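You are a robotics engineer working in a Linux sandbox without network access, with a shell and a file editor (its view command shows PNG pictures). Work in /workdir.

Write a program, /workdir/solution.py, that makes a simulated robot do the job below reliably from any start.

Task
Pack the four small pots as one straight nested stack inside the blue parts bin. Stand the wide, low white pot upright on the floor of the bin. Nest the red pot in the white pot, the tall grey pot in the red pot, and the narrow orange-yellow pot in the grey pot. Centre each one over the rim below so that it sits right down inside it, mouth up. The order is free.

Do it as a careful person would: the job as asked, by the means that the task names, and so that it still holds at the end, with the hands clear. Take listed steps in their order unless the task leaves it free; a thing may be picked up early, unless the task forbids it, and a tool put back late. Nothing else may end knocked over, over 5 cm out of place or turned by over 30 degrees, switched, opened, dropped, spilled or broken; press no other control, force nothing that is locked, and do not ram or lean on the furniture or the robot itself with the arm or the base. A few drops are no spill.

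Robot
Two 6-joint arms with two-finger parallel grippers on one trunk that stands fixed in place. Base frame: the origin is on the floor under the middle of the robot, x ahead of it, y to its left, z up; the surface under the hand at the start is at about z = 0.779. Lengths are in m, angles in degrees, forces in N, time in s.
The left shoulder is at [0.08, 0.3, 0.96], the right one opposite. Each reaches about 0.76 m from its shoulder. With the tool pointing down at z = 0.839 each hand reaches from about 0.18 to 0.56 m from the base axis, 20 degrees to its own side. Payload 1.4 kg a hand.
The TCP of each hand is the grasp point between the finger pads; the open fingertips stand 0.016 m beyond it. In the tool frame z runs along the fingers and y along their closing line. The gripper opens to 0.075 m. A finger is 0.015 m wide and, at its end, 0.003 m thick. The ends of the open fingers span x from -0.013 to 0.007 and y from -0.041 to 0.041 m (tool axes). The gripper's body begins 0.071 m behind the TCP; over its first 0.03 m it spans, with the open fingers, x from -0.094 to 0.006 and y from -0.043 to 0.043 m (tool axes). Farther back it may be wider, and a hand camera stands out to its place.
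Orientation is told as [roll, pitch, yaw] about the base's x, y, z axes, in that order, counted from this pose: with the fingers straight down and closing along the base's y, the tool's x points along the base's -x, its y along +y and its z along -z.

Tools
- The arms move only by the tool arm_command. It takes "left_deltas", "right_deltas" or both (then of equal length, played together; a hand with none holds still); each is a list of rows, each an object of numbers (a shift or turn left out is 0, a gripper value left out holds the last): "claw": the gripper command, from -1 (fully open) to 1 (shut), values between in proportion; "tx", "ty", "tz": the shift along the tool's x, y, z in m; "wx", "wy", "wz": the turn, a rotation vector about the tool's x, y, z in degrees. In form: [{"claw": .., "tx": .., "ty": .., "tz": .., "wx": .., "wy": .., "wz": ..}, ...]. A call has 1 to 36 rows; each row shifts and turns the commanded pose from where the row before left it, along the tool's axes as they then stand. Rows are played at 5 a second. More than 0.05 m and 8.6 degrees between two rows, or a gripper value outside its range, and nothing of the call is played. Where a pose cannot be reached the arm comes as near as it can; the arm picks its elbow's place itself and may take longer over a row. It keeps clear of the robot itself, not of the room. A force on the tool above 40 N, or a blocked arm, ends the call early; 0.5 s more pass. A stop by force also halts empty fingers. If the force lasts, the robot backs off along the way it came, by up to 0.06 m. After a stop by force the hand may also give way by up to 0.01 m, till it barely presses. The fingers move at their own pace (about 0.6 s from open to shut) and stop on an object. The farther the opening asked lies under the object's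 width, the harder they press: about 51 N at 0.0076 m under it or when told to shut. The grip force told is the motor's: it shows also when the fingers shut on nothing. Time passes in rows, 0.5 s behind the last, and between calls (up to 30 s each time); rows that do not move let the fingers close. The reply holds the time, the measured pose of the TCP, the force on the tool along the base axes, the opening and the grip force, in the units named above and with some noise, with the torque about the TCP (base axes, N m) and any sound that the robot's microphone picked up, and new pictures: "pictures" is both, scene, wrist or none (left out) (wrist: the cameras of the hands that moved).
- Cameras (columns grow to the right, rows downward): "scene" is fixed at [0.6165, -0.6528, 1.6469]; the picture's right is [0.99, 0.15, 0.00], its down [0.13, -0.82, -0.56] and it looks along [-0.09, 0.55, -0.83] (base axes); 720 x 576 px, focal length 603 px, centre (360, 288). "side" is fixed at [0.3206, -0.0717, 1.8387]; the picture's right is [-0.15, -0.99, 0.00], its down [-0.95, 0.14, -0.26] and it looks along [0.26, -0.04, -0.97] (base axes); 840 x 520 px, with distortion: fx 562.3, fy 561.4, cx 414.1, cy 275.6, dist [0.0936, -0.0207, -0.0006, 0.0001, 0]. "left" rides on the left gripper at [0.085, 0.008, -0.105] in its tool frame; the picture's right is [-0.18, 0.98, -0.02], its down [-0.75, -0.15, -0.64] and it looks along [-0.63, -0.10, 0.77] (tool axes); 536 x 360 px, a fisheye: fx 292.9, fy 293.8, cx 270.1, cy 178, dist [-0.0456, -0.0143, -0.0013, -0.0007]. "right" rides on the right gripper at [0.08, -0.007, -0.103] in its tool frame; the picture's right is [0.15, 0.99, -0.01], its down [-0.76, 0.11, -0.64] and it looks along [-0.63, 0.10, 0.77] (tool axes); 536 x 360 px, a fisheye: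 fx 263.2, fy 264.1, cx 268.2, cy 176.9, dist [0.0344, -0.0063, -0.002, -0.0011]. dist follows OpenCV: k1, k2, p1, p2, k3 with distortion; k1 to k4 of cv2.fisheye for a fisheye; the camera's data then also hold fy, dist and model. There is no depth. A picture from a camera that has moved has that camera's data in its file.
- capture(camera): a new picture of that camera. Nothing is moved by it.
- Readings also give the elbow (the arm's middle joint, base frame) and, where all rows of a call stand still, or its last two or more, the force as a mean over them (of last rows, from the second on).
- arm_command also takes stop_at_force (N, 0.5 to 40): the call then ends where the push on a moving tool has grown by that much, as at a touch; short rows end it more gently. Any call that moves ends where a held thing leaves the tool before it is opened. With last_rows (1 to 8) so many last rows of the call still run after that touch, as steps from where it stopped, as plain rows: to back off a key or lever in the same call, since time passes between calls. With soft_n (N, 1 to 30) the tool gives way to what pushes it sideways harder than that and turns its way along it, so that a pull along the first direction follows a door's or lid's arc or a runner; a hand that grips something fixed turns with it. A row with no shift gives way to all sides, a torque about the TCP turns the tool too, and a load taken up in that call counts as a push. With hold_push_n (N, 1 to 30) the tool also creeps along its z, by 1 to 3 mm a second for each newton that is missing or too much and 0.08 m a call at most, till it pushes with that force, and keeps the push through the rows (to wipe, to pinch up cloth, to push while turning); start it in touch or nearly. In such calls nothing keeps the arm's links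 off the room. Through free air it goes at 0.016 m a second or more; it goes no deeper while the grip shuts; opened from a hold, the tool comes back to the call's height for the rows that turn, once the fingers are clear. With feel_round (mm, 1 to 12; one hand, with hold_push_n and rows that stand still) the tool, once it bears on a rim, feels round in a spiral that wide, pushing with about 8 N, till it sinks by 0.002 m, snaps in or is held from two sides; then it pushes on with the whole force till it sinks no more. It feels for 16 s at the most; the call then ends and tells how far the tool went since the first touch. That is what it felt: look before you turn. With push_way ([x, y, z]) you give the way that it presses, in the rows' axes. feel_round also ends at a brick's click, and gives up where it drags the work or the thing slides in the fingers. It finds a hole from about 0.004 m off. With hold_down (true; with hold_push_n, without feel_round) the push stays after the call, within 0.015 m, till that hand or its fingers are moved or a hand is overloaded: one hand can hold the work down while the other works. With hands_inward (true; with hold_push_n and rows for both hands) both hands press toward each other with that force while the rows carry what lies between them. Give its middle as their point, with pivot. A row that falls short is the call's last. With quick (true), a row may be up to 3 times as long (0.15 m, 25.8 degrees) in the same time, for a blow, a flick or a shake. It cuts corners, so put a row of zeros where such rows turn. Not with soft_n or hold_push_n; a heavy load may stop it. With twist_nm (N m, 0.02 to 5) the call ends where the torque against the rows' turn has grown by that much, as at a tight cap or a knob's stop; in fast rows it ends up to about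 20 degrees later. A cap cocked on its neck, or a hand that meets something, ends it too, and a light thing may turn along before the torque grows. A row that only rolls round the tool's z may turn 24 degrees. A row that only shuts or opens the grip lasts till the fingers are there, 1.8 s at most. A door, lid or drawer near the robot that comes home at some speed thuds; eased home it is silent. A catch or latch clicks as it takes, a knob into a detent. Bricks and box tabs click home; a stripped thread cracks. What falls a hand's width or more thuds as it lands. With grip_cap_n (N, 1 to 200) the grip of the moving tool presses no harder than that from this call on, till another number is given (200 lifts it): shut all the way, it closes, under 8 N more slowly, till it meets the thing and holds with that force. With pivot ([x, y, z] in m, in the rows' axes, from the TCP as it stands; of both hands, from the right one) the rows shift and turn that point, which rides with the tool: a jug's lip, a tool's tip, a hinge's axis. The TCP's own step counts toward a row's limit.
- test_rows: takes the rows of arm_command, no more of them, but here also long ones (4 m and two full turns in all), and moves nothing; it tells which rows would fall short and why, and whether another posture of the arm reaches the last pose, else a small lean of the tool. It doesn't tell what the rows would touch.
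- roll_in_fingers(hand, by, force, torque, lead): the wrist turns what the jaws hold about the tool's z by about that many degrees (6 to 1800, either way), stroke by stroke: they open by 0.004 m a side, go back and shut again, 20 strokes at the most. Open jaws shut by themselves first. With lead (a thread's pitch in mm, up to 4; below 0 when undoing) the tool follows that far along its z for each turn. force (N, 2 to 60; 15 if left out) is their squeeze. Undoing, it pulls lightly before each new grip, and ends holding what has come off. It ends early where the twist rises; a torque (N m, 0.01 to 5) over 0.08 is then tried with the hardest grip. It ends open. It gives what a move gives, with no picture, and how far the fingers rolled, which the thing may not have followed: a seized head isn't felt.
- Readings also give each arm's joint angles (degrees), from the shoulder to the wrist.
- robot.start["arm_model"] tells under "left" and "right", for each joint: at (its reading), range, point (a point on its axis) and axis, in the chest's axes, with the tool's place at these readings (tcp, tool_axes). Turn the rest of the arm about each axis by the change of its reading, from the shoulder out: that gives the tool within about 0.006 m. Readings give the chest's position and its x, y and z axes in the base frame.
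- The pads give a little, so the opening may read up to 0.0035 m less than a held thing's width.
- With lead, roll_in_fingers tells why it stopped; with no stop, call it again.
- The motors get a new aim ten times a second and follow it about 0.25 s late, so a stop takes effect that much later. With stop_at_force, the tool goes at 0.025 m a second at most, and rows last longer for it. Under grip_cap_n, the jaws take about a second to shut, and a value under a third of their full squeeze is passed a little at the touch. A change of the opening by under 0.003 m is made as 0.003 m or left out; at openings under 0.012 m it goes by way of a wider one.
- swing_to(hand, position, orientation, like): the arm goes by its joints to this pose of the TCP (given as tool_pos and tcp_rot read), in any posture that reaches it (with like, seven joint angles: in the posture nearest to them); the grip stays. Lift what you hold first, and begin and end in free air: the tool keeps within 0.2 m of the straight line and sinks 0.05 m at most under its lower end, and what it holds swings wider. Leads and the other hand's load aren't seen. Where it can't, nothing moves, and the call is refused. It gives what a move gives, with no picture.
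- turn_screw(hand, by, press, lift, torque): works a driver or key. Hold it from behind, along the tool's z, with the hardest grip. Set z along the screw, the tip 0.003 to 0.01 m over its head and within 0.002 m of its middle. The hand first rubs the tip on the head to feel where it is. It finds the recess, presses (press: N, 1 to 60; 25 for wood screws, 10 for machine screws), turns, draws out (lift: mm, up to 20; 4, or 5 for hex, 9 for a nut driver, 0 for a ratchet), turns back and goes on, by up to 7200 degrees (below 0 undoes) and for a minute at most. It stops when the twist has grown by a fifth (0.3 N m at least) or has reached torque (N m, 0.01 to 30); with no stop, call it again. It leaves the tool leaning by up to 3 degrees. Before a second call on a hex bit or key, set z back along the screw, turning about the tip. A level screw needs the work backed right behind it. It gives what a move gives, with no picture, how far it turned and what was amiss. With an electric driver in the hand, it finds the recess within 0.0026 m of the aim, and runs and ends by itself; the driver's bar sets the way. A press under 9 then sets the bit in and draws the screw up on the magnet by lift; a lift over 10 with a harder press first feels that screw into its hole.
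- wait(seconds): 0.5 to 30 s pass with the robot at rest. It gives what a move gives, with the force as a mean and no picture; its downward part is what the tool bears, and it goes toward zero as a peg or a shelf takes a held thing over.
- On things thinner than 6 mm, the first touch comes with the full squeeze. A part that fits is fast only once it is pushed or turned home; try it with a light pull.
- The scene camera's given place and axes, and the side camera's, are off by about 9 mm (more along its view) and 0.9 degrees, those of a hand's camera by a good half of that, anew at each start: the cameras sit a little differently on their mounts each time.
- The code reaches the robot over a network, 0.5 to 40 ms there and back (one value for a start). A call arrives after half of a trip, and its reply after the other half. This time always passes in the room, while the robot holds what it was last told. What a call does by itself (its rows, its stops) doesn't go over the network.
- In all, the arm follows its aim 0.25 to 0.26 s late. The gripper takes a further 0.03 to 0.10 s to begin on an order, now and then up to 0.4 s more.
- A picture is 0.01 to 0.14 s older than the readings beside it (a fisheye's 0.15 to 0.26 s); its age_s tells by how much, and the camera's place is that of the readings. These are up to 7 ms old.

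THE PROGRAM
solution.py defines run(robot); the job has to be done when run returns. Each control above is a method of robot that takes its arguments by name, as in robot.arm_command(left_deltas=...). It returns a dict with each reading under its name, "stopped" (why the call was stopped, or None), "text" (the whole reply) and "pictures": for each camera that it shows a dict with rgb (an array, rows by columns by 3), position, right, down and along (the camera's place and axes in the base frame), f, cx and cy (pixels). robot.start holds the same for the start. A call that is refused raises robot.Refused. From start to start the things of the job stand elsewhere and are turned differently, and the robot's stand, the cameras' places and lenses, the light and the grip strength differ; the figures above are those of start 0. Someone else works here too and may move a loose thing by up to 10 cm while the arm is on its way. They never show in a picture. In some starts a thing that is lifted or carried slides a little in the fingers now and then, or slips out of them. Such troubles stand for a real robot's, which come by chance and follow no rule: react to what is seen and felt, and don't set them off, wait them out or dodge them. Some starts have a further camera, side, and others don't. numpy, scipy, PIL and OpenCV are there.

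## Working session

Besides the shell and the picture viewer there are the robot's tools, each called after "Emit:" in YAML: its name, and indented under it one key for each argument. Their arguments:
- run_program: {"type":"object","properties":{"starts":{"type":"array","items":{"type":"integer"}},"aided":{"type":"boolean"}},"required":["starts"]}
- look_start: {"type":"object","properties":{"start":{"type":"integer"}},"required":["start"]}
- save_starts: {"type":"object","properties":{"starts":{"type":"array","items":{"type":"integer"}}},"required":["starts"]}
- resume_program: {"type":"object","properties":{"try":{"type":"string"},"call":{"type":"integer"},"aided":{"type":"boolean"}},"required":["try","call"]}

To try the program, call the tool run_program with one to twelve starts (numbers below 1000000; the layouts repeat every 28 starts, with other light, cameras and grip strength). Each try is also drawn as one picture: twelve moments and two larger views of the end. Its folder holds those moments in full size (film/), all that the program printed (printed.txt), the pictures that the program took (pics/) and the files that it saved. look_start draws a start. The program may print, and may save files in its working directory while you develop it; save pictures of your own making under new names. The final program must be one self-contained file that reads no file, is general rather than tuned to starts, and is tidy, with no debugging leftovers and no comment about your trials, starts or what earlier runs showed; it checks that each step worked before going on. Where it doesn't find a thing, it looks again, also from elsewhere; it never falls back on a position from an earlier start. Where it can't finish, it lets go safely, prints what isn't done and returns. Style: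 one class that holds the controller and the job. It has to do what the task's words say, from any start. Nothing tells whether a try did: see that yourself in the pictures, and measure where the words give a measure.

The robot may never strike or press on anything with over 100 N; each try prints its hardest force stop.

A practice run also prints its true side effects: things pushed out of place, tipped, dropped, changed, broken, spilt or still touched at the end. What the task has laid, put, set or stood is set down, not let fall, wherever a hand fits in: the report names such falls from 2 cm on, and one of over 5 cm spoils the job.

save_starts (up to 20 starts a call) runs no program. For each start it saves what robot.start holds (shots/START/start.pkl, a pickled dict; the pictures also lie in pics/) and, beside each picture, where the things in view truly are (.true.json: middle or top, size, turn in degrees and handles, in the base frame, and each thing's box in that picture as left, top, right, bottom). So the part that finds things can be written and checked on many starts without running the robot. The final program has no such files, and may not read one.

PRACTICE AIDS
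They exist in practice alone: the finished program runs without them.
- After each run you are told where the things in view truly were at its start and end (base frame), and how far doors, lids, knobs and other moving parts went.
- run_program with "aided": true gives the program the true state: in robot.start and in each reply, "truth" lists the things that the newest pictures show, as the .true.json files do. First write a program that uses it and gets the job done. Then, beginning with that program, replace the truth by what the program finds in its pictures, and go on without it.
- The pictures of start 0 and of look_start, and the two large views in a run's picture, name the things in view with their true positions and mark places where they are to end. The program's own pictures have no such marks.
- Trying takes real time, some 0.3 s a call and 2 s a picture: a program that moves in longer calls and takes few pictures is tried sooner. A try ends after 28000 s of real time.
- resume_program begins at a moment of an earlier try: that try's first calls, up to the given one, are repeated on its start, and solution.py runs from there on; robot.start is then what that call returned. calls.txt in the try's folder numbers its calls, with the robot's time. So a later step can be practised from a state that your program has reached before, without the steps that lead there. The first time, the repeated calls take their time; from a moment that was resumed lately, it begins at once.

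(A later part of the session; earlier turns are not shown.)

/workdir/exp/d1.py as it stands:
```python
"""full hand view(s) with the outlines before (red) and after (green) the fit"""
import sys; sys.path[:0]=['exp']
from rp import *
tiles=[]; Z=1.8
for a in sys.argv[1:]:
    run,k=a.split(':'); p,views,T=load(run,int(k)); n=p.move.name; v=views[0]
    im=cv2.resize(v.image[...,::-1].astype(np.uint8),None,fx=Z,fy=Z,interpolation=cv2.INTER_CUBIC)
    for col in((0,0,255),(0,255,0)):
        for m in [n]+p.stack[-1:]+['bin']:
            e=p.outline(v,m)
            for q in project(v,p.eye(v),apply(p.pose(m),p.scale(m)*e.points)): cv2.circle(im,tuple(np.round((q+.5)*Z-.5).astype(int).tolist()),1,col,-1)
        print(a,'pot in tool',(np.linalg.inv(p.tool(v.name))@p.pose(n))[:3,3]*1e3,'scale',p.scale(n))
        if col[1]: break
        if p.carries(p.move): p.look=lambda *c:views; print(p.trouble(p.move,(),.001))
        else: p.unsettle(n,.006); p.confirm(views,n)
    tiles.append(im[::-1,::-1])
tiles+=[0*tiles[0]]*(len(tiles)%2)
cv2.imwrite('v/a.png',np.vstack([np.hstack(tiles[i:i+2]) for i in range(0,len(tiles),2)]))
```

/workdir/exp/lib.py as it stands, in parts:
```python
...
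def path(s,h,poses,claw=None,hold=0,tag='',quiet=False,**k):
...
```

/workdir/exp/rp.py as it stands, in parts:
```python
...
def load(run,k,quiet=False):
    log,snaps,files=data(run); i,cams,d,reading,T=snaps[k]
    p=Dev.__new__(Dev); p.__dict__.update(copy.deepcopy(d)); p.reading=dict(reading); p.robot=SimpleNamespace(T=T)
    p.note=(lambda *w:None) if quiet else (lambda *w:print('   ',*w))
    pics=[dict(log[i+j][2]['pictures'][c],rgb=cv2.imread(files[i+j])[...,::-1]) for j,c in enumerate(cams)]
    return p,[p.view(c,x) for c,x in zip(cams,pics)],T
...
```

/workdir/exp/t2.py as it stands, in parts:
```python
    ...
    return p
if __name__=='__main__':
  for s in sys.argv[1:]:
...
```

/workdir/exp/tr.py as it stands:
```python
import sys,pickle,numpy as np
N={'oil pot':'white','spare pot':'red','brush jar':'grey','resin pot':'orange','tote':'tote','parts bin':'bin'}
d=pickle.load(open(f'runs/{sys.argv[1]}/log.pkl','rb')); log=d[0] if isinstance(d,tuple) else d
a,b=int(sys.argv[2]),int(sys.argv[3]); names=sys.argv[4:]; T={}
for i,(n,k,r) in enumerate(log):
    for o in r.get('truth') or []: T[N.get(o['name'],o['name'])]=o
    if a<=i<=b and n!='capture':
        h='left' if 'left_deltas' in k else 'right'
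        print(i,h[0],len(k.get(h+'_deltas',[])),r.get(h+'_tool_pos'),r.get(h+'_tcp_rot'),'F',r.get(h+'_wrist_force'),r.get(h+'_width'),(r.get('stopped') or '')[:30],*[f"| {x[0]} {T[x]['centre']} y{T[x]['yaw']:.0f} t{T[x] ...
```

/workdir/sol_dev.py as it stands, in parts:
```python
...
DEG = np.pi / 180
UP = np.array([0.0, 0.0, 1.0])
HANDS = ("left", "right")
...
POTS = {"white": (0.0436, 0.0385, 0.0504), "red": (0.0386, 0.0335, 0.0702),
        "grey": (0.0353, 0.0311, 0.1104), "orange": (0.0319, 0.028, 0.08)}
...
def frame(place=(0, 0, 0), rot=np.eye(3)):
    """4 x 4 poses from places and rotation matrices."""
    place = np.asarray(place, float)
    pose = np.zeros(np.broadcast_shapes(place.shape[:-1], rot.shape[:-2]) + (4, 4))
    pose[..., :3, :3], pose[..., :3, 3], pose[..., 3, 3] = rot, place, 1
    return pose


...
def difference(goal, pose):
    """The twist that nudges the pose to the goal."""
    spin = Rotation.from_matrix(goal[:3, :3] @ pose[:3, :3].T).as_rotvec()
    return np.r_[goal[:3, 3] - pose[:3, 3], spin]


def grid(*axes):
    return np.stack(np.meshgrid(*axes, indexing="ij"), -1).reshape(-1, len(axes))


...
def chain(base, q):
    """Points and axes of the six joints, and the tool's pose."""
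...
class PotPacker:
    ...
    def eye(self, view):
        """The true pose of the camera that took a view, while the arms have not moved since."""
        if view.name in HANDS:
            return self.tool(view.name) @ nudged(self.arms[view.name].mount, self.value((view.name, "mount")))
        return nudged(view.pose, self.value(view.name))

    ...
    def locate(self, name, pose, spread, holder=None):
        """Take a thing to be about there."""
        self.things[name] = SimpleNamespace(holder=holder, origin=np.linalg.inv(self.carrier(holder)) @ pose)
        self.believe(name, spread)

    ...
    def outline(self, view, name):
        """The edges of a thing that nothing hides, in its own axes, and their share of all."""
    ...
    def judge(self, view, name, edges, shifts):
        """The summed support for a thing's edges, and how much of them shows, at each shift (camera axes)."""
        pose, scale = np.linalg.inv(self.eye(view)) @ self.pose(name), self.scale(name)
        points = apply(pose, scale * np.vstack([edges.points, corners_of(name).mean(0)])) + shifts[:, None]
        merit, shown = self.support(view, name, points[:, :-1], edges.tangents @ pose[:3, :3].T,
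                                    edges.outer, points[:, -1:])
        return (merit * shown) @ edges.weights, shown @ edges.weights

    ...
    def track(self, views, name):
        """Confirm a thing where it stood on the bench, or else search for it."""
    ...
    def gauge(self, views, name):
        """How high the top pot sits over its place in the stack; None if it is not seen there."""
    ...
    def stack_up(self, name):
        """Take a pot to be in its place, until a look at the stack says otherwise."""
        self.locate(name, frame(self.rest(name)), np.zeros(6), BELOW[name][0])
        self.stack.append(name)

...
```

```bash
cd /workdir && export OMP_NUM_THREADS=1 && python3 - <<'E'
import sys; sys.path[:0]=['exp']
from rp import *
np.set_printoptions(precision=1)
for d in sorted(glob.glob('runs/0[12]*/moves.pkl')):
    run=d.split('/')[1]
    if int(run[:3])<14: continue
    log=pickle.load(open(f'runs/{run}/log.pkl','rb'))[0]
    stops=[(i,l[2]['stopped'][:60]) for i,l in enumerate(log) if l[2].get('stopped')]
    if not stops: continue
    print(run,stops)
    mv=pickle.load(open(d,'rb')); cuts=[0]+[s[0] for s in stops]+[9999]
    for h in HANDS:
        for a,b in zip(cuts,cuts[1:]):
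            E=[difference(chain(np.zeros(3),q)[2],chain(np.zeros(3),path[-1])[2])*([1e3]*3+[1/DEG]*3) for i,hh,path,aims,q,st in mv if hh==h and a<i<b and q[1]>20*DEG]
            if E: print('   ',h,a,b,len(E),np.median(E,0))
log=pickle.load(open(f'runs/020_start24/log.pkl','rb'))[0]
for i in range(112,120): print(i,log[i][0],list(log[i][1]),log[i][2].get('left_tool_pos'),log[i][2].get('left_tcp_rot'),log[i][2].get('right_tool_pos'))
print(log[116][2]['text'])
E
```

```text
014_start17 [(25, 'stopped in row 7 (right hand): the held thing left the tool;')]
    left 0 25 1 [-0.3 -0.7  1.7 -0.  -0.2 -0. ]
    right 0 25 6 [-0.7 -0.1 -3.  -0.2  0.2  0.1]
    right 25 9999 21 [-0.5 -0.5 -0.6  0.   0.1  0. ]
020_start24 [(116, 'stopped in row 5 (right hand): the held thing left the tool;')]
    left 0 116 19 [-0.5  0.  -0.9  0.   0.2 -0. ]
    left 116 9999 232 [ 2.  -1.1  4.9 -0.1 -0.4 -0.1]
    right 0 116 24 [-0.3 -0.2 -1.3 -0.   0.1  0. ]
    right 116 9999 18 [-0.4 -0.7 -6.3 -0.2  0.7 -0.1]
112 arm_command ['right_deltas'] [0.2466, 0.1933, 1.0105] [-0.5, -40.4, -29.2] [0.7527, -0.1247, 0.923]
113 capture ['camera'] None None None
114 capture ['camera'] None None None
115 capture ['camera'] None None None
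116 arm_command ['right_deltas'] [0.2467, 0.1933, 1.0106] [-0.6, -40.4, -29.2] [0.7254, -0.1036, 1.0511]
117 arm_command ['right_deltas'] [0.2467, 0.1933, 1.0106] [-0.6, -40.4, -29.2] [0.7256, -0.104, 1.0477]
118 arm_command ['right_deltas'] [0.2467, 0.1933, 1.0106] [-0.6, -40.4, -29.2] [0.708, -0.1083, 1.0661]
119 arm_command ['right_deltas'] [0.2467, 0.1933, 1.0106] [-0.6, -40.4, -29.2] [0.2642, -0.2302, 1.0118]
clock: 158.8
left_tool_pos: [0.2467, 0.1933, 1.0106]
left_tcp_rot: [-0.6, -40.4, -29.2]
left_wrist_force: [0.4, -0.4, 0.9]
left_torque: [-0.01, -0.04, 0.01]
left_width: 0.0749
left_gripper_force: 0.1
left_joint angles: [29.4, -40.5, 0.0, 130.2, 50.0, 89.5, 0.1]
left_elbow: [-0.072, 0.374, 1.1611]
right_tool_pos: [0.7254, -0.1036, 1.0511]
right_tcp_rot: [12.7, -70.8, -4.8]
right_wrist_force: [4.3, 1.8, 2.0]
right_torque: [-0.03, 0.08, -0.03]
right_width: 0.0
right_gripper_force: 40.1
right_joint angles: [18.1, 55.0, 0.0, 35.4, 18.6, 99.1, 7.5]
right_elbow: [0.284, -0.226, 1.1111]
right joints allow a turn about the tool's z of: [110.0, -120.0]
chest position: [-0.0, 0.0, 0.9599]
chest axes: [[1.0, 0.0, 0.0], [0.0, 1.0, 0.0], [0.0, 0.0, 1.0]]
stopped in row 5 (right hand): the held thing left the tool; the commanded pose is now the measured one
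```

```bash
cd /workdir && export OMP_NUM_THREADS=1 && cat > exp/t6.py <<'E'
"""orange gauge replay: list of (run,look) with orange on top"""
import sys,time,re; sys.path[:0]=['exp']
from rp import *
def cases():
    for f in sorted(glob.glob('runs/0[1-9][0-9]_*/log.txt')):
        if int(f[5:8])<12: continue
        k=None
        for l in open(f):
            w=l.split()
            if len(w)>3 and w[1]=='LOOK': k=int(w[2]) if w[-2]=='inspect' else None
            if 'TELL RESULT' in l and ' orange ' in l and k is not None: yield f[5:-8],k
def get(run,k):
    p,views,T=load(run,k,True)
    if 'orange' not in p.stack: p.stack_up('orange')
    p.track(views,'bin')
    z=(T['orange']['centre'][2]-.04-T['grey']['centre'][2]+.0552-.02)*1e3
    return p,views,T,z
if __name__=='__main__':
  for run,k in list(cases())[int(sys.argv[1])::2]:
    try: p,views,T,z=get(run,k)
    except Exception as e: print(run,k,repr(e)); continue
    if np.hypot(*np.subtract(T['orange']['centre'],T['grey']['centre'])[:2])>.02: continue
    L=[]; p.note=lambda *w:L.append(w); t=time.time(); h=p.gauge(views,'orange'); g=[w for w in L if w[0]=='gauge'][-1]
    print(f"{run} {k} true {z:.0f} t{T['orange']['tilt']} h={None if h is None else round(h*1e3)} peak {g[3].argmax()*2-6} m0 {g[3][2:5].max()} m18 {g[3][11:14].max()} {L[-1][2]} {time.time()-t:.0f}s",flush=True)
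E
(python3 exp/t6.py 0 > /tmp/g0.txt & python3 exp/t6.py 1 > /tmp/g1.txt; wait); cat /tmp/g0.txt /tmp/g1.txt | sort -k4,4n -k1,1 | tee /tmp/g_old.txt
```

```text
012_start13 35 true 0 t2 h=4 peak 4 m0 138 m18 62 sc+ si. ri+ le+ 3s
012_start15 41 true 0 t2 h=8 peak 8 m0 64 m18 48 sc+ si+ le. ri. 3s
012_start16 41 true 0 t1 h=4 peak 4 m0 127 m18 62 sc+ si. ri+ le+ 3s
012_start17 32 true 0 t1 h=2 peak 2 m0 155 m18 89 sc+ si+ ri+ le+ 4s
012_start19 34 true 0 t2 h=2 peak 2 m0 113 m18 26 sc+ si. ri+ le. 3s
012_start19 42 true 0 t2 h=0 peak 0 m0 82 m18 5 sc+ si. ri+ le+ 3s
012_start19 50 true 0 t2 h=4 peak 4 m0 156 m18 62 sc+ si. ri+ le+ 3s
012_start2 33 true 0 t1 h=2 peak 2 m0 138 m18 57 sc+ si. le+ riX 3s
012_start21 30 true 0 t1 h=4 peak 4 m0 125 m18 62 sc+ si+ ri+ le+ 3s
012_start22 34 true 0 t2 h=2 peak 2 m0 146 m18 62 sc+ si. le+ riX 3s
012_start9 42 true 0 t2 h=2 peak 2 m0 104 m18 57 sc+ si. ri+ leX 3s
014_start15 38 true 0 t1 h=8 peak 8 m0 74 m18 46 sc+ si+ le+ ri+ 3s
014_start20 45 true 0 t2 h=2 peak 2 m0 82 m18 48 sc+ si+ le+ ri. 3s
014_start23 34 true 0 t1 h=4 peak 4 m0 147 m18 97 sc+ si+ ri+ leX 4s
014_start47 32 true 0 t2 h=6 peak 6 m0 143 m18 79 sc+ si. ri+ le. 3s
018_start16 37 true 0 t1 h=2 peak 2 m0 121 m18 48 sc+ si. ri+ le+ 3s
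018_start24 90 true 0 t1 h=4 peak 4 m0 127 m18 70 sc+ si. le+ ri+ 3s
018_start26 48 true 0 t2 h=4 peak 4 m0 33 m18 0 sc+ si. ri+ le+ 3s
018_start4 48 true 0 t1 h=4 peak 4 m0 123 m18 65 sc. si+ ri+ le+ 3s
018_start56 34 true 0 t1 h=2 peak 2 m0 145 m18 67 sc+ si. ri+ le+ 3s
018_start58 31 true 0 t2 h=2 peak 2 m0 154 m18 63 sc+ si. le+ riX 3s
018_start63 31 true 0 t1 h=4 peak 4 m0 124 m18 59 sc+ si. le+ riX 3s
020_start100 41 true 0 t1 h=6 peak 4 m0 111 m18 64 sc+ si+ ri+ le+ 3s
020_start104 47 true 0 t2 h=4 peak 4 m0 85 m18 64 sc+ si+ le+ ri. 4s
020_start108 34 true 0 t2 h=2 peak 2 m0 150 m18 74 sc+ si. le+ ri. 3s
020_start26 39 true 0 t1 h=4 peak 4 m0 104 m18 43 sc+ si. ri+ leX 3s
020_start84 34 true 0 t1 h=2 peak 2 m0 135 m18 69 sc+ si+ ri+ le+ 3s
020_start85 31 true 0 t1 h=0 peak 0 m0 151 m18 72 sc+ si+ ri+ leX 3s
020_start86 31 true 0 t1 h=2 peak 2 m0 149 m18 60 sc+ si. le+ ri+ 3s
012_start14 52 true 1 t2 h=2 peak 2 m0 154 m18 83 sc+ si+ le+ ri+ 4s
012_start4 102 true 1 t2 h=6 peak 6 m0 121 m18 86 sc+ si+ ri+ le+ 3s
012_start4 110 true 1 t2 h=4 peak 4 m0 125 m18 81 sc+ si+ ri+ le+ 3s
012_start4 118 true 1 t2 h=4 peak 4 m0 116 m18 88 sc+ si+ ri+ le+ 3s
012_start4 126 true 1 t2 h=4 peak 4 m0 122 m18 79 sc+ si+ ri+ le+ 3s
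012_start4 134 true 1 t2 h=6 peak 4 m0 120 m18 80 sc+ si+ ri+ le+ 3s
012_start4 142 true 1 t2 h=6 peak 6 m0 130 m18 85 sc+ si+ ri+ le+ 3s
012_start4 38 true 1 t2 h=2 peak 2 m0 106 m18 71 sc+ si+ ri+ le+ 3s
012_start4 46 true 1 t2 h=4 peak 4 m0 113 m18 77 sc+ si+ ri+ le+ 3s
012_start4 54 true 1 t2 h=4 peak 4 m0 114 m18 74 sc+ si+ ri+ le+ 3s
012_start4 62 true 1 t2 h=4 peak 4 m0 123 m18 83 sc+ si+ ri+ le+ 3s
012_start4 70 true 1 t2 h=4 peak 4 m0 121 m18 84 sc+ si+ ri+ le+ 3s
012_start4 78 true 1 t2 h=4 peak 4 m0 118 m18 79 sc+ si+ ri+ le+ 3s
012_start4 86 true 1 t2 h=4 peak 4 m0 122 m18 87 sc+ si+ ri+ le+ 3s
012_start4 94 true 1 t2 h=6 peak 6 m0 119 m18 81 sc+ si+ ri+ le+ 3s
014_start14 36 true 1 t1 h=6 peak 6 m0 165 m18 86 sc+ si+ le+ ri+ 4s
014_start17 37 true 1 t1 h=2 peak 2 m0 161 m18 80 sc+ si+ ri+ le+ 4s
014_start25 39 true 1 t1 h=2 peak 2 m0 134 m18 59 sc+ si. le+ riX 3s
014_start27 33 true 1 t2 h=2 peak 2 m0 166 m18 87 sc+ si+ ri+ le+ 4s
014_start32 42 true 1 t1 h=2 peak 2 m0 177 m18 82 sc+ si+ ri+ le+ 4s
014_start48 48 true 1 t2 h=8 peak 8 m0 111 m18 68 sc+ si+ le+ ri. 3s
018_start25 30 true 1 t2 h=0 peak 0 m0 138 m18 60 sc+ si+ le+ riX 3s
018_start57 39 true 1 t2 h=2 peak 0 m0 134 m18 78 sc+ si+ ri+ le+ 3s
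018_start59 31 true 1 t2 h=0 peak 0 m0 144 m18 66 sc+ si. le+ ri+ 3s
018_start61 31 true 1 t3 h=2 peak 2 m0 129 m18 55 sc+ si. le+ ri+ 3s
020_start110 39 true 1 t2 h=0 peak 0 m0 110 m18 40 sc+ si. ri+ leX 3s
020_start88 34 true 1 t1 h=2 peak 2 m0 121 m18 75 sc+ si+ ri+ le+ 4s
020_start99 36 true 1 t1 h=4 peak 4 m0 99 m18 67 sc+ si+ le+ ri. 3s
012_start22 30 true 18 t0 h=16 peak 16 m0 89 m18 163 sc+ si. le+ ri+ 3s
020_start98 34 true 18 t4 h=12 peak 14 m0 111 m18 171 sc+ si+ le+ ri+ 4s
018_start26 45 true 19 t0 h=18 peak 18 m0 67 m18 124 sc+ si. ri+ leX 3s
020_start98 31 true 19 t1 h=15 peak 18 m0 103 m18 187 sc+ si+ le+ ri+ 4s
012_start14 48 true 20 t1 h=18 peak 16 m0 97 m18 170 sc+ si+ le+ ri+ 4s
012_start19 31 true 20 t2 h=20 peak 20 m0 69 m18 159 sc+ si. ri+ le. 3s
018_start57 35 true 20 t1 h=19 peak 20 m0 102 m18 164 sc+ si+ ri+ leX 3s
012_start4 30 true 21 t1 h=20 peak 20 m0 78 m18 130 sc+ si+ ri+ le+ 3s
012_start4 34 true 21 t2 h=19 peak 20 m0 74 m18 119 sc+ si+ ri+ le+ 3s
012_start9 38 true 21 t1 h=19 peak 20 m0 69 m18 131 sc+ si. ri+ le+ 3s
```

```bash
cd /workdir && export OMP_NUM_THREADS=1 && cat > exp/t7.py <<'E'
import sys; sys.path[:0]=['exp']
from t6 import *
out=[]
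C=[c for c in cases() if not(c[0]=='012_start4' and c[1]>50)]
for run,k in C[int(sys.argv[1])::2]:
    p,views,T,z=get(run,k)
    if np.hypot(*np.subtract(T['orange']['centre'],T['grey']['centre'])[:2])>.02: continue
    rest,heights=p.rest('orange'),np.arange(-0.006,0.036,0.002); shifts=grid(*2*[np.arange(-0.026,0.0261,0.002)],[0])
    M=np.zeros((len(heights),len(views),2,2,len(shifts)),np.float32)
    for i,h in enumerate(heights):
        p.locate('orange',frame(rest+h*UP),np.zeros(6))
        for j,v in enumerate(views):
            for l,pot in enumerate(('grey','orange')):
                e=p.outline(v,pot)
                if len(e.points): M[i,j,l]=p.judge(v,pot,e,shifts@p.eye(v)[:3,:3])
    out.append((run,k,z,[v.name for v in views],M))
pickle.dump(out,open(f'/tmp/gm{sys.argv[1]}.pkl','wb'))
E
(python3 exp/t7.py 0 & python3 exp/t7.py 1; wait); cat > exp/t8.py <<'E'
import sys; sys.path[:0]=['exp']
from rp import *
D=pickle.load(open('/tmp/gm0.pkl','rb'))+pickle.load(open('/tmp/gm1.pkl','rb'))
shifts=grid(*2*[np.arange(-0.026,0.0261,0.002)],[0]); prior=-np.square(shifts/0.007).sum(1).reshape(27,27)
for noside in(0,1):
 for c in(.15,.3):
  for w in(1,3,5,7):
    R={0:[],1:[]}
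    for run,k,z,names,M in D:
        m=(M[:,:,:,0]-c*M[:,:,:,1]).sum(2).reshape(len(M),-1,27,27)[:,[i for i,n in enumerate(names) if not(noside and n=='side')]]
        t=(ndimage.maximum_filter(m,(1,1,w,w)).sum(1)+prior).max((1,2)); R[int(z>10)].append(t.argmax()*2-6)
    print(noside,c,w,'seated',dict(zip(*map(np.ndarray.tolist,np.unique(R[0],return_counts=True)))),'stuck',sorted(map(int,R[1])))
E
python3 exp/t8.py
```

```text
0 0.15 1 seated {0: 5, 2: 21, 4: 13, 6: 3, 8: 3} stuck [14, 16, 16, 18, 18, 20, 20, 20, 20, 20]
0 0.15 3 seated {0: 3, 2: 10, 4: 25, 6: 4, 8: 3} stuck [14, 18, 18, 18, 20, 20, 20, 22, 22, 22]
0 0.15 5 seated {0: 2, 2: 7, 4: 26, 6: 8, 8: 2} stuck [16, 18, 18, 20, 20, 20, 22, 22, 22, 22]
0 0.15 7 seated {0: 1, 2: 8, 4: 23, 6: 10, 8: 3} stuck [16, 18, 18, 20, 20, 20, 22, 22, 22, 22]
0 0.3 1 seated {0: 6, 2: 21, 4: 15, 6: 2, 8: 1} stuck [14, 16, 16, 18, 18, 20, 20, 20, 20, 20]
0 0.3 3 seated {0: 3, 2: 12, 4: 25, 6: 3, 8: 2} stuck [14, 18, 18, 18, 20, 20, 20, 22, 22, 22]
0 0.3 5 seated {0: 2, 2: 7, 4: 29, 6: 5, 8: 2} stuck [16, 18, 18, 18, 20, 20, 22, 22, 22, 22]
0 0.3 7 seated {0: 1, 2: 8, 4: 27, 6: 6, 8: 3} stuck [16, 18, 18, 18, 20, 20, 22, 22, 22, 22]
1 0.15 1 seated {0: 5, 2: 20, 4: 16, 6: 2, 8: 2} stuck [14, 16, 18, 18, 18, 20, 20, 20, 20, 20]
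1 0.15 3 seated {0: 2, 2: 13, 4: 24, 6: 5, 8: 1} stuck [16, 18, 18, 18, 20, 20, 20, 22, 22, 22]
1 0.15 5 seated {0: 2, 2: 7, 4: 28, 6: 7, 8: 1} stuck [18, 18, 20, 20, 20, 20, 22, 22, 22, 22]
1 0.15 7 seated {0: 1, 2: 8, 4: 26, 6: 9, 8: 1} stuck [18, 18, 20, 20, 20, 20, 22, 22, 22, 22]
1 0.3 1 seated {0: 7, 2: 19, 4: 16, 6: 2, 8: 1} stuck [14, 16, 18, 18, 18, 20, 20, 20, 20, 20]
1 0.3 3 seated {0: 2, 2: 15, 4: 24, 6: 3, 8: 1} stuck [16, 18, 18, 18, 20, 20, 20, 20, 22, 22]
1 0.3 5 seated {0: 2, 2: 8, 4: 30, 6: 4, 8: 1} stuck [16, 18, 18, 18, 20, 20, 22, 22, 22, 22]
1 0.3 7 seated {0: 1, 2: 9, 4: 29, 6: 5, 8: 1} stuck [18, 18, 18, 18, 20, 20, 22, 22, 22, 22]
```

```bash
cd /workdir && export OMP_NUM_THREADS=1 && sed -i 's/print(p.trouble(p.move,(),.001))/print(p.follow_stack(views,(.001,)),p.follow_held(views,p.move))/' exp/d1.py && python3 exp/d1.py 020_start98:32 020_start98:33 018_start26:47 018_start57:37 | grep -v "fit"; python3 exp/tr.py 020_start98 200 226 orange grey red white
```

```text
020_start98:32 pot in tool [ 92.453  -0.765 107.155] scale 0.9774557946319655
      chk orange le+ sc+ si+ err [-2.7  2.5 -0.1] tilt 0.9/1
020_start98:32 pot in tool [94.908 -2.142 95.278] scale 0.97741159632056
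020_start98:33 pot in tool [76.025  1.035 90.945] scale 0.9772778832669518
      chk orange le+ err [-3.7  9.4 -0. ] tilt 0.7/1
020_start98:33 pot in tool [74.555  0.855 91.302] scale 0.9772417567444542
018_start26:47 pot in tool [67.353 -1.039 97.069] scale 0.9930451523095573
      chk orange ri+ err [2.6 6.9 0.9] tilt 1.7/0
018_start26:47 pot in tool [68.092 -0.756 97.782] scale 0.9930948438135525
018_start57:37 pot in tool [67.161  0.223 97.313] scale 0.9887521012957156
      chk orange ri+ err [10.3  2.4  1.7] tilt 0.8/1
018_start57:37 pot in tool [67.696  2.119 98.59 ] scale 0.9886635168843744
202 l 5 [0.5418, -0.0012, 0.9727] [2.0, -45.7, -43.2] F [5.2, -4.1, 0.9] 0.075  | o [0.554, -0.001, 0.88] y84 t1 | g [0.554, 0.0, 0.856] y25 t2 | r [0.553, 0.001, 0.814] y63 t0 | w [0.552, 0.001, 0.8] y115 t0
204 l 4 [0.5384, 0.0016, 0.9709] [2.4, -45.1, -43.4] F [4.7, -3.2, 0.5] 0.075  | o [0.554, -0.001, 0.88] y84 t1 | g [0.554, 0.0, 0.856] y25 t2 | r [0.553, 0.001, 0.814] y63 t0 | w [0.552, 0.001, 0.8] y115 t0
205 l 4 [0.5411, 0.0009, 0.9766] [2.8, -45.8, -43.6] F [-1.1, 0.4, -1.7] 0.075  | o [0.554, -0.001, 0.88] y84 t1 | g [0.554, 0.0, 0.856] y25 t2 | r [0.553, 0.001, 0.814] y63 t0 | w [0.552, 0.001, 0.8] y115 t0
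206 l 6 [0.5415, 0.0016, 0.9485] [3.3, -45.8, -44.1] F [0.4, -0.7, 2.0] 0.075  | o [0.554, -0.001, 0.88] y84 t1 | g [0.554, 0.0, 0.856] y25 t2 | r [0.553, 0.001, 0.814] y63 t0 | w [0.552, 0.001, 0.8] y115 t0
207 l 2 [0.541, -0.0005, 0.9479] [2.5, -46.2, -44.2] F [1.5, -1.6, 1.8] 0.046  | o [0.556, 0.001, 0.879] y84 t2 | g [0.555, 0.001, 0.855] y25 t3 | r [0.552, 0.001, 0.814] y63 t0 | w [0.552, 0.001, 0.8] y115 t0
208 l 2 [0.5413, 0.0005, 0.9477] [3.1, -46.1, -44.3] F [-1.1, 2.0, 1.0] 0.075  | o [0.556, 0.001, 0.879] y84 t2 | g [0.555, 0.001, 0.855] y25 t3 | r [0.552, 0.001, 0.814] y63 t0 | w [0.552, 0.001, 0.8] y115 t0
209 l 4 [0.541, 0.0002, 0.9451] [3.1, -45.9, -44.2] F [-1.9, 1.3, 0.6] 0.075  | o [0.556, 0.001, 0.879] y84 t2 | g [0.555, 0.001, 0.855] y25 t3 | r [0.552, 0.001, 0.814] y63 t0 | w [0.552, 0.001, 0.8] y115 t0
210 l 2 [0.5411, 0.0001, 0.9432] [2.8, -46.0, -44.2] F [-1.8, 0.4, 1.4] 0.046  | o [0.56, 0.003, 0.88] y84 t5 | g [0.557, 0.003, 0.856] y25 t5 | r [0.554, 0.002, 0.815] y63 t2 | w [0.552, 0.001, 0.8] y115 t0
211 l 2 [0.5411, 0.0001, 0.9433] [2.7, -46.1, -44.2] F [0.2, -0.5, 0.8] 0.075  | o [0.561, 0.008, 0.88] y86 t5 | g [0.559, 0.007, 0.856] y27 t5 | r [0.555, 0.005, 0.815] y65 t2 | w [0.554, 0.004, 0.8] y117 t0
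212 l 4 [0.5422, -0.0008, 0.9422] [2.8, -46.3, -44.3] F [1.2, -0.4, 1.9] 0.075  | o [0.561, 0.007, 0.88] y86 t5 | g [0.559, 0.007, 0.856] y27 t5 | r [0.555, 0.005, 0.815] y65 t2 | w [0.554, 0.004, 0.8] y117 t0
213 l 4 [0.5417, -0.0006, 0.941] [2.8, -46.3, -44.3] F [2.1, -1.8, 1.1] 0.075  | o [0.561, 0.008, 0.88] y86 t5 | g [0.559, 0.007, 0.856] y27 t5 | r [0.555, 0.005, 0.815] y65 t2 | w [0.554, 0.004, 0.8] y117 t0
214 l 2 [0.5412, -0.0003, 0.9372] [2.8, -46.2, -44.5] F [2.9, -1.8, 1.0] 0.046  | o [0.56, 0.007, 0.88] y87 t5 | g [0.559, 0.006, 0.856] y27 t5 | r [0.555, 0.004, 0.814] y65 t1 | w [0.555, 0.004, 0.8] y117 t0
215 l 2 [0.5412, -0.0004, 0.9372] [3.1, -46.2, -44.5] F [3.9, -2.1, 1.4] 0.075  | o [0.562, 0.009, 0.88] y87 t7 | g [0.56, 0.008, 0.857] y27 t6 | r [0.556, 0.005, 0.815] y65 t3 | w [0.554, 0.004, 0.8] y116 t0
216 l 4 [0.5429, -0.0014, 0.9354] [3.0, -47.0, -44.6] F [4.5, -1.3, 2.2] 0.075  | o [0.562, 0.009, 0.88] y87 t6 | g [0.56, 0.008, 0.857] y27 t6 | r [0.556, 0.005, 0.815] y65 t3 | w [0.554, 0.004, 0.8] y116 t0
217 l 4 [0.5421, -0.0022, 0.935] [3.3, -46.8, -44.7] F [-2.5, 1.6, 0.1] 0.075  | o [0.562, 0.009, 0.88] y87 t7 | g [0.56, 0.008, 0.857] y27 t6 | r [0.556, 0.005, 0.815] y65 t3 | w [0.554, 0.004, 0.8] y116 t0
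218 l 4 [0.5415, 0.0004, 0.9349] [3.1, -46.1, -44.6] F [-5.9, 3.0, -0.1] 0.075  | o [0.56, 0.01, 0.88] y87 t6 | g [0.559, 0.009, 0.857] y27 t6 | r [0.555, 0.005, 0.815] y65 t2 | w [0.554, 0.004, 0.8] y116 t0
219 l 2 [0.5408, 0.0002, 0.9348] [2.9, -45.9, -44.4] F [-5.4, 2.6, -1.4] 0.046  | o [0.56, 0.007, 0.879] y87 t5 | g [0.558, 0.007, 0.856] y27 t4 | r [0.555, 0.005, 0.814] y65 t1 | w [0.554, 0.004, 0.8] y116 t0
220 l 2 [0.5408, -0.0, 0.935] [3.0, -46.0, -44.7] F [-2.7, 1.2, 0.3] 0.075  | o [0.561, 0.009, 0.88] y87 t6 | g [0.559, 0.008, 0.857] y27 t6 | r [0.555, 0.005, 0.815] y65 t3 | w [0.554, 0.004, 0.8] y116 t0
221 l 4 [0.5424, -0.0011, 0.9324] [3.2, -46.6, -44.7] F [1.9, -1.1, 2.0] 0.075  | o [0.561, 0.01, 0.88] y87 t7 | g [0.56, 0.009, 0.857] y27 t6 | r [0.556, 0.006, 0.815] y65 t3 | w [0.555, 0.004, 0.8] y116 t0
222 l 4 [0.542, -0.001, 0.9322] [3.4, -46.5, -45.1] F [-3.7, 1.8, -0.9] 0.075  | o [0.561, 0.01, 0.88] y87 t7 | g [0.559, 0.009, 0.857] y27 t6 | r [0.556, 0.006, 0.815] y65 t3 | w [0.555, 0.004, 0.8] y116 t0
223 l 4 [0.5411, -0.0007, 0.9326] [2.7, -45.9, -44.8] F [-2.3, -0.1, 1.8] 0.075  | o [0.56, 0.01, 0.879] y87 t6 | g [0.559, 0.009, 0.856] y27 t5 | r [0.555, 0.006, 0.815] y65 t2 | w [0.555, 0.004, 0.8] y116 t0
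224 l 2 [0.541, -0.0009, 0.9326] [2.7, -45.9, -44.7] F [0.1, 0.2, 0.5] 0.046  | o [0.559, 0.007, 0.879] y87 t4 | g [0.558, 0.007, 0.856] y27 t4 | r [0.555, 0.005, 0.814] y65 t1 | w [0.555, 0.004, 0.8] y116 t0
225 l 2 [0.5406, -0.0006, 0.9317] [2.6, -45.8, -44.7] F [-1.2, 0.1, 1.0] 0.075  | o [0.561, 0.01, 0.88] y87 t6 | g [0.559, 0.009, 0.856] y27 t6 | r [0.556, 0.006, 0.815] y65 t3 | w [0.555, 0.005, 0.8] y116 t0
226 l 7 [0.5272, 0.0094, 0.9687] [2.3, -45.0, -44.6] F [-1.1, 0.0, -2.3] 0.075  | o [0.558, 0.007, 0.878] y88 t4 | g [0.557, 0.006, 0.855] y27 t3 | r [0.555, 0.004, 0.814] y65 t0 | w [0.555, 0.005, 0.8] y116 t0
```

View /workdir/v/a.png

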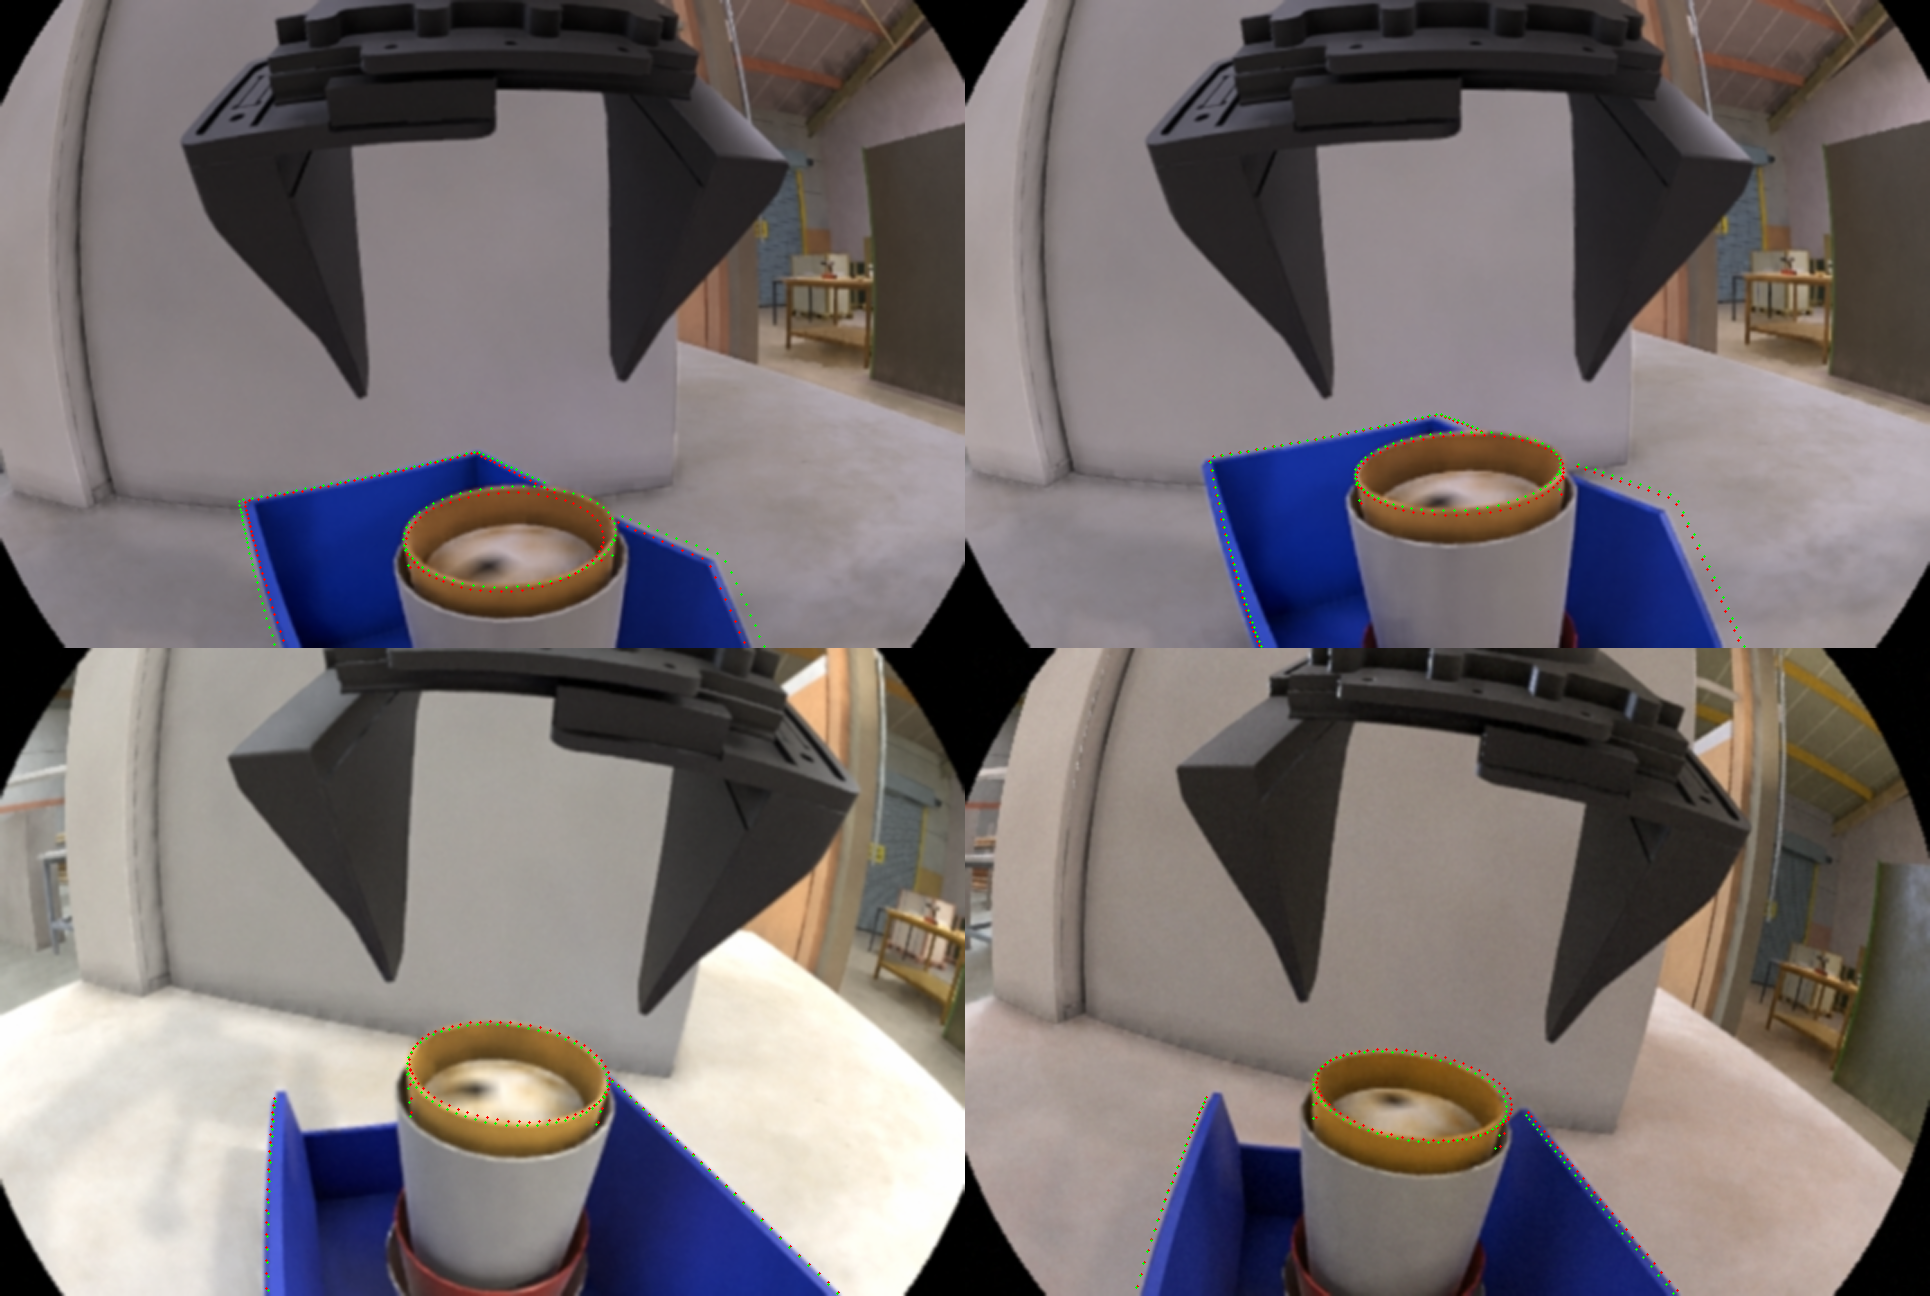

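```bash
cd /workdir && export OMP_NUM_THREADS=1 && python3 - <<'E'
import sys; sys.path[:0]=['exp']
from rp import *
S=[]
for d in sorted(glob.glob('runs/018_*')+glob.glob('runs/020_*')):
    snaps=pickle.load(open(d+'/log.pkl','rb'))[1]; s=snaps[-1][2]; T=snaps[-1][4]
    S.append([s['mean'][s['slots'][n,'scale']][0] for n in POTS]); print(d,np.array(S[-1]),[T[n]['size'][2] for n in POTS])
print(np.mean(S,0),np.std(S,0))
E
grep -h "TELL band\|TELL lifted orange" runs/01[248]_*/log.txt runs/020*/log.txt | sed 's/.*TELL \([a-z]*\).* w \([0-9.]*\).*/\1 \2/' | sort | uniq -c | awk '{printf "%s:%s(%s) ",$2,$3,$1}'
```

```text
runs/018_start16 [1.01  1.007 1.003 0.997] [0.05, 0.07, 0.11, 0.08]
runs/018_start24 [1.005 1.004 1.017 0.988] [0.05, 0.07, 0.11, 0.08]
runs/018_start25 [1.013 1.005 0.989 0.998] [0.05, 0.07, 0.11, 0.08]
runs/018_start26 [1.009 1.002 1.003 0.993] [0.05, 0.07, 0.11, 0.08]
runs/018_start4 [1.006 1.007 1.01  0.993] [0.05, 0.07, 0.11, 0.08]
runs/018_start56 [1.005 1.005 1.003 0.991] [0.05, 0.07, 0.11, 0.08]
runs/018_start57 [1.008 1.003 0.996 0.988] [0.05, 0.07, 0.11, 0.08]
runs/018_start58 [1.002 1.005 1.007 0.99 ] [0.05, 0.07, 0.11, 0.08]
runs/018_start59 [1.007 1.007 1.004 0.991] [0.05, 0.07, 0.11, 0.08]
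runs/018_start61 [1.002 1.004 1.    0.99 ] [0.05, 0.07, 0.11, 0.08]
runs/018_start63 [1.008 0.994 1.009 0.992] [0.05, 0.07, 0.11, 0.08]
runs/020_start100 [1.008 1.001 1.009 0.987] [0.05, 0.07, 0.11, 0.08]
runs/020_start104 [1.003 1.006 0.997 0.988] [0.05, 0.07, 0.11, 0.08]
runs/020_start108 [1.004 0.999 1.    0.981] [0.05, 0.07, 0.11, 0.08]
runs/020_start110 [1.007 0.997 0.993 0.993] [0.05, 0.07, 0.11, 0.08]
runs/020_start24 [1.008 1.01  1.024 0.984] [0.05, 0.07, 0.11, 0.08]
runs/020_start26 [1.007 1.001 1.    0.993] [0.05, 0.07, 0.11, 0.08]
runs/020_start84 [1.008 1.005 1.002 0.985] [0.05, 0.07, 0.11, 0.08]
runs/020_start85 [1.008 0.998 0.988 0.987] [0.05, 0.07, 0.11, 0.08]
runs/020_start86 [1.008 1.006 0.994 0.993] [0.05, 0.07, 0.11, 0.08]
runs/020_start88 [1.011 1.004 1.006 0.988] [0.05, 0.07, 0.11, 0.08]
runs/020_start98 [1.008 0.999 0.998 0.977] [0.05, 0.07, 0.11, 0.08]
runs/020_start99 [1.005 1.002 1.005 0.989] [0.05, 0.07, 0.11, 0.08]
[1.007 1.003 1.002 0.989] [0.003 0.004 0.008 0.005]
band:0.0043(1) band:0.0047(1) band:0.0061(2) band:0.0459(4) band:0.046(4) band:0.0612(1) band:0.0616(1) band:0.0617(1) band:0.0618(2) band:0.0647(1) lifted:0.0511(1) lifted:0.0545(1) lifted:0.06(1) lifted:0.0612(1) lifted:0.0614(2) lifted:0.0616(3) lifted:0.0617(3) lifted:0.0618(5) lifted:0.0619(1) lifted:0.0623(1) lifted:0.0624(2) lifted:0.0626(1) lifted:0.0629(1) lifted:0.0632(2) lifted:0.064(2) lifted:0.0642(1) lifted:0.0644(6) lifted:0.0645(3) lifted:0.0647(2) lifted:0.0648(6) lifted:0.0649(2) lifted:0.065(2) 
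```

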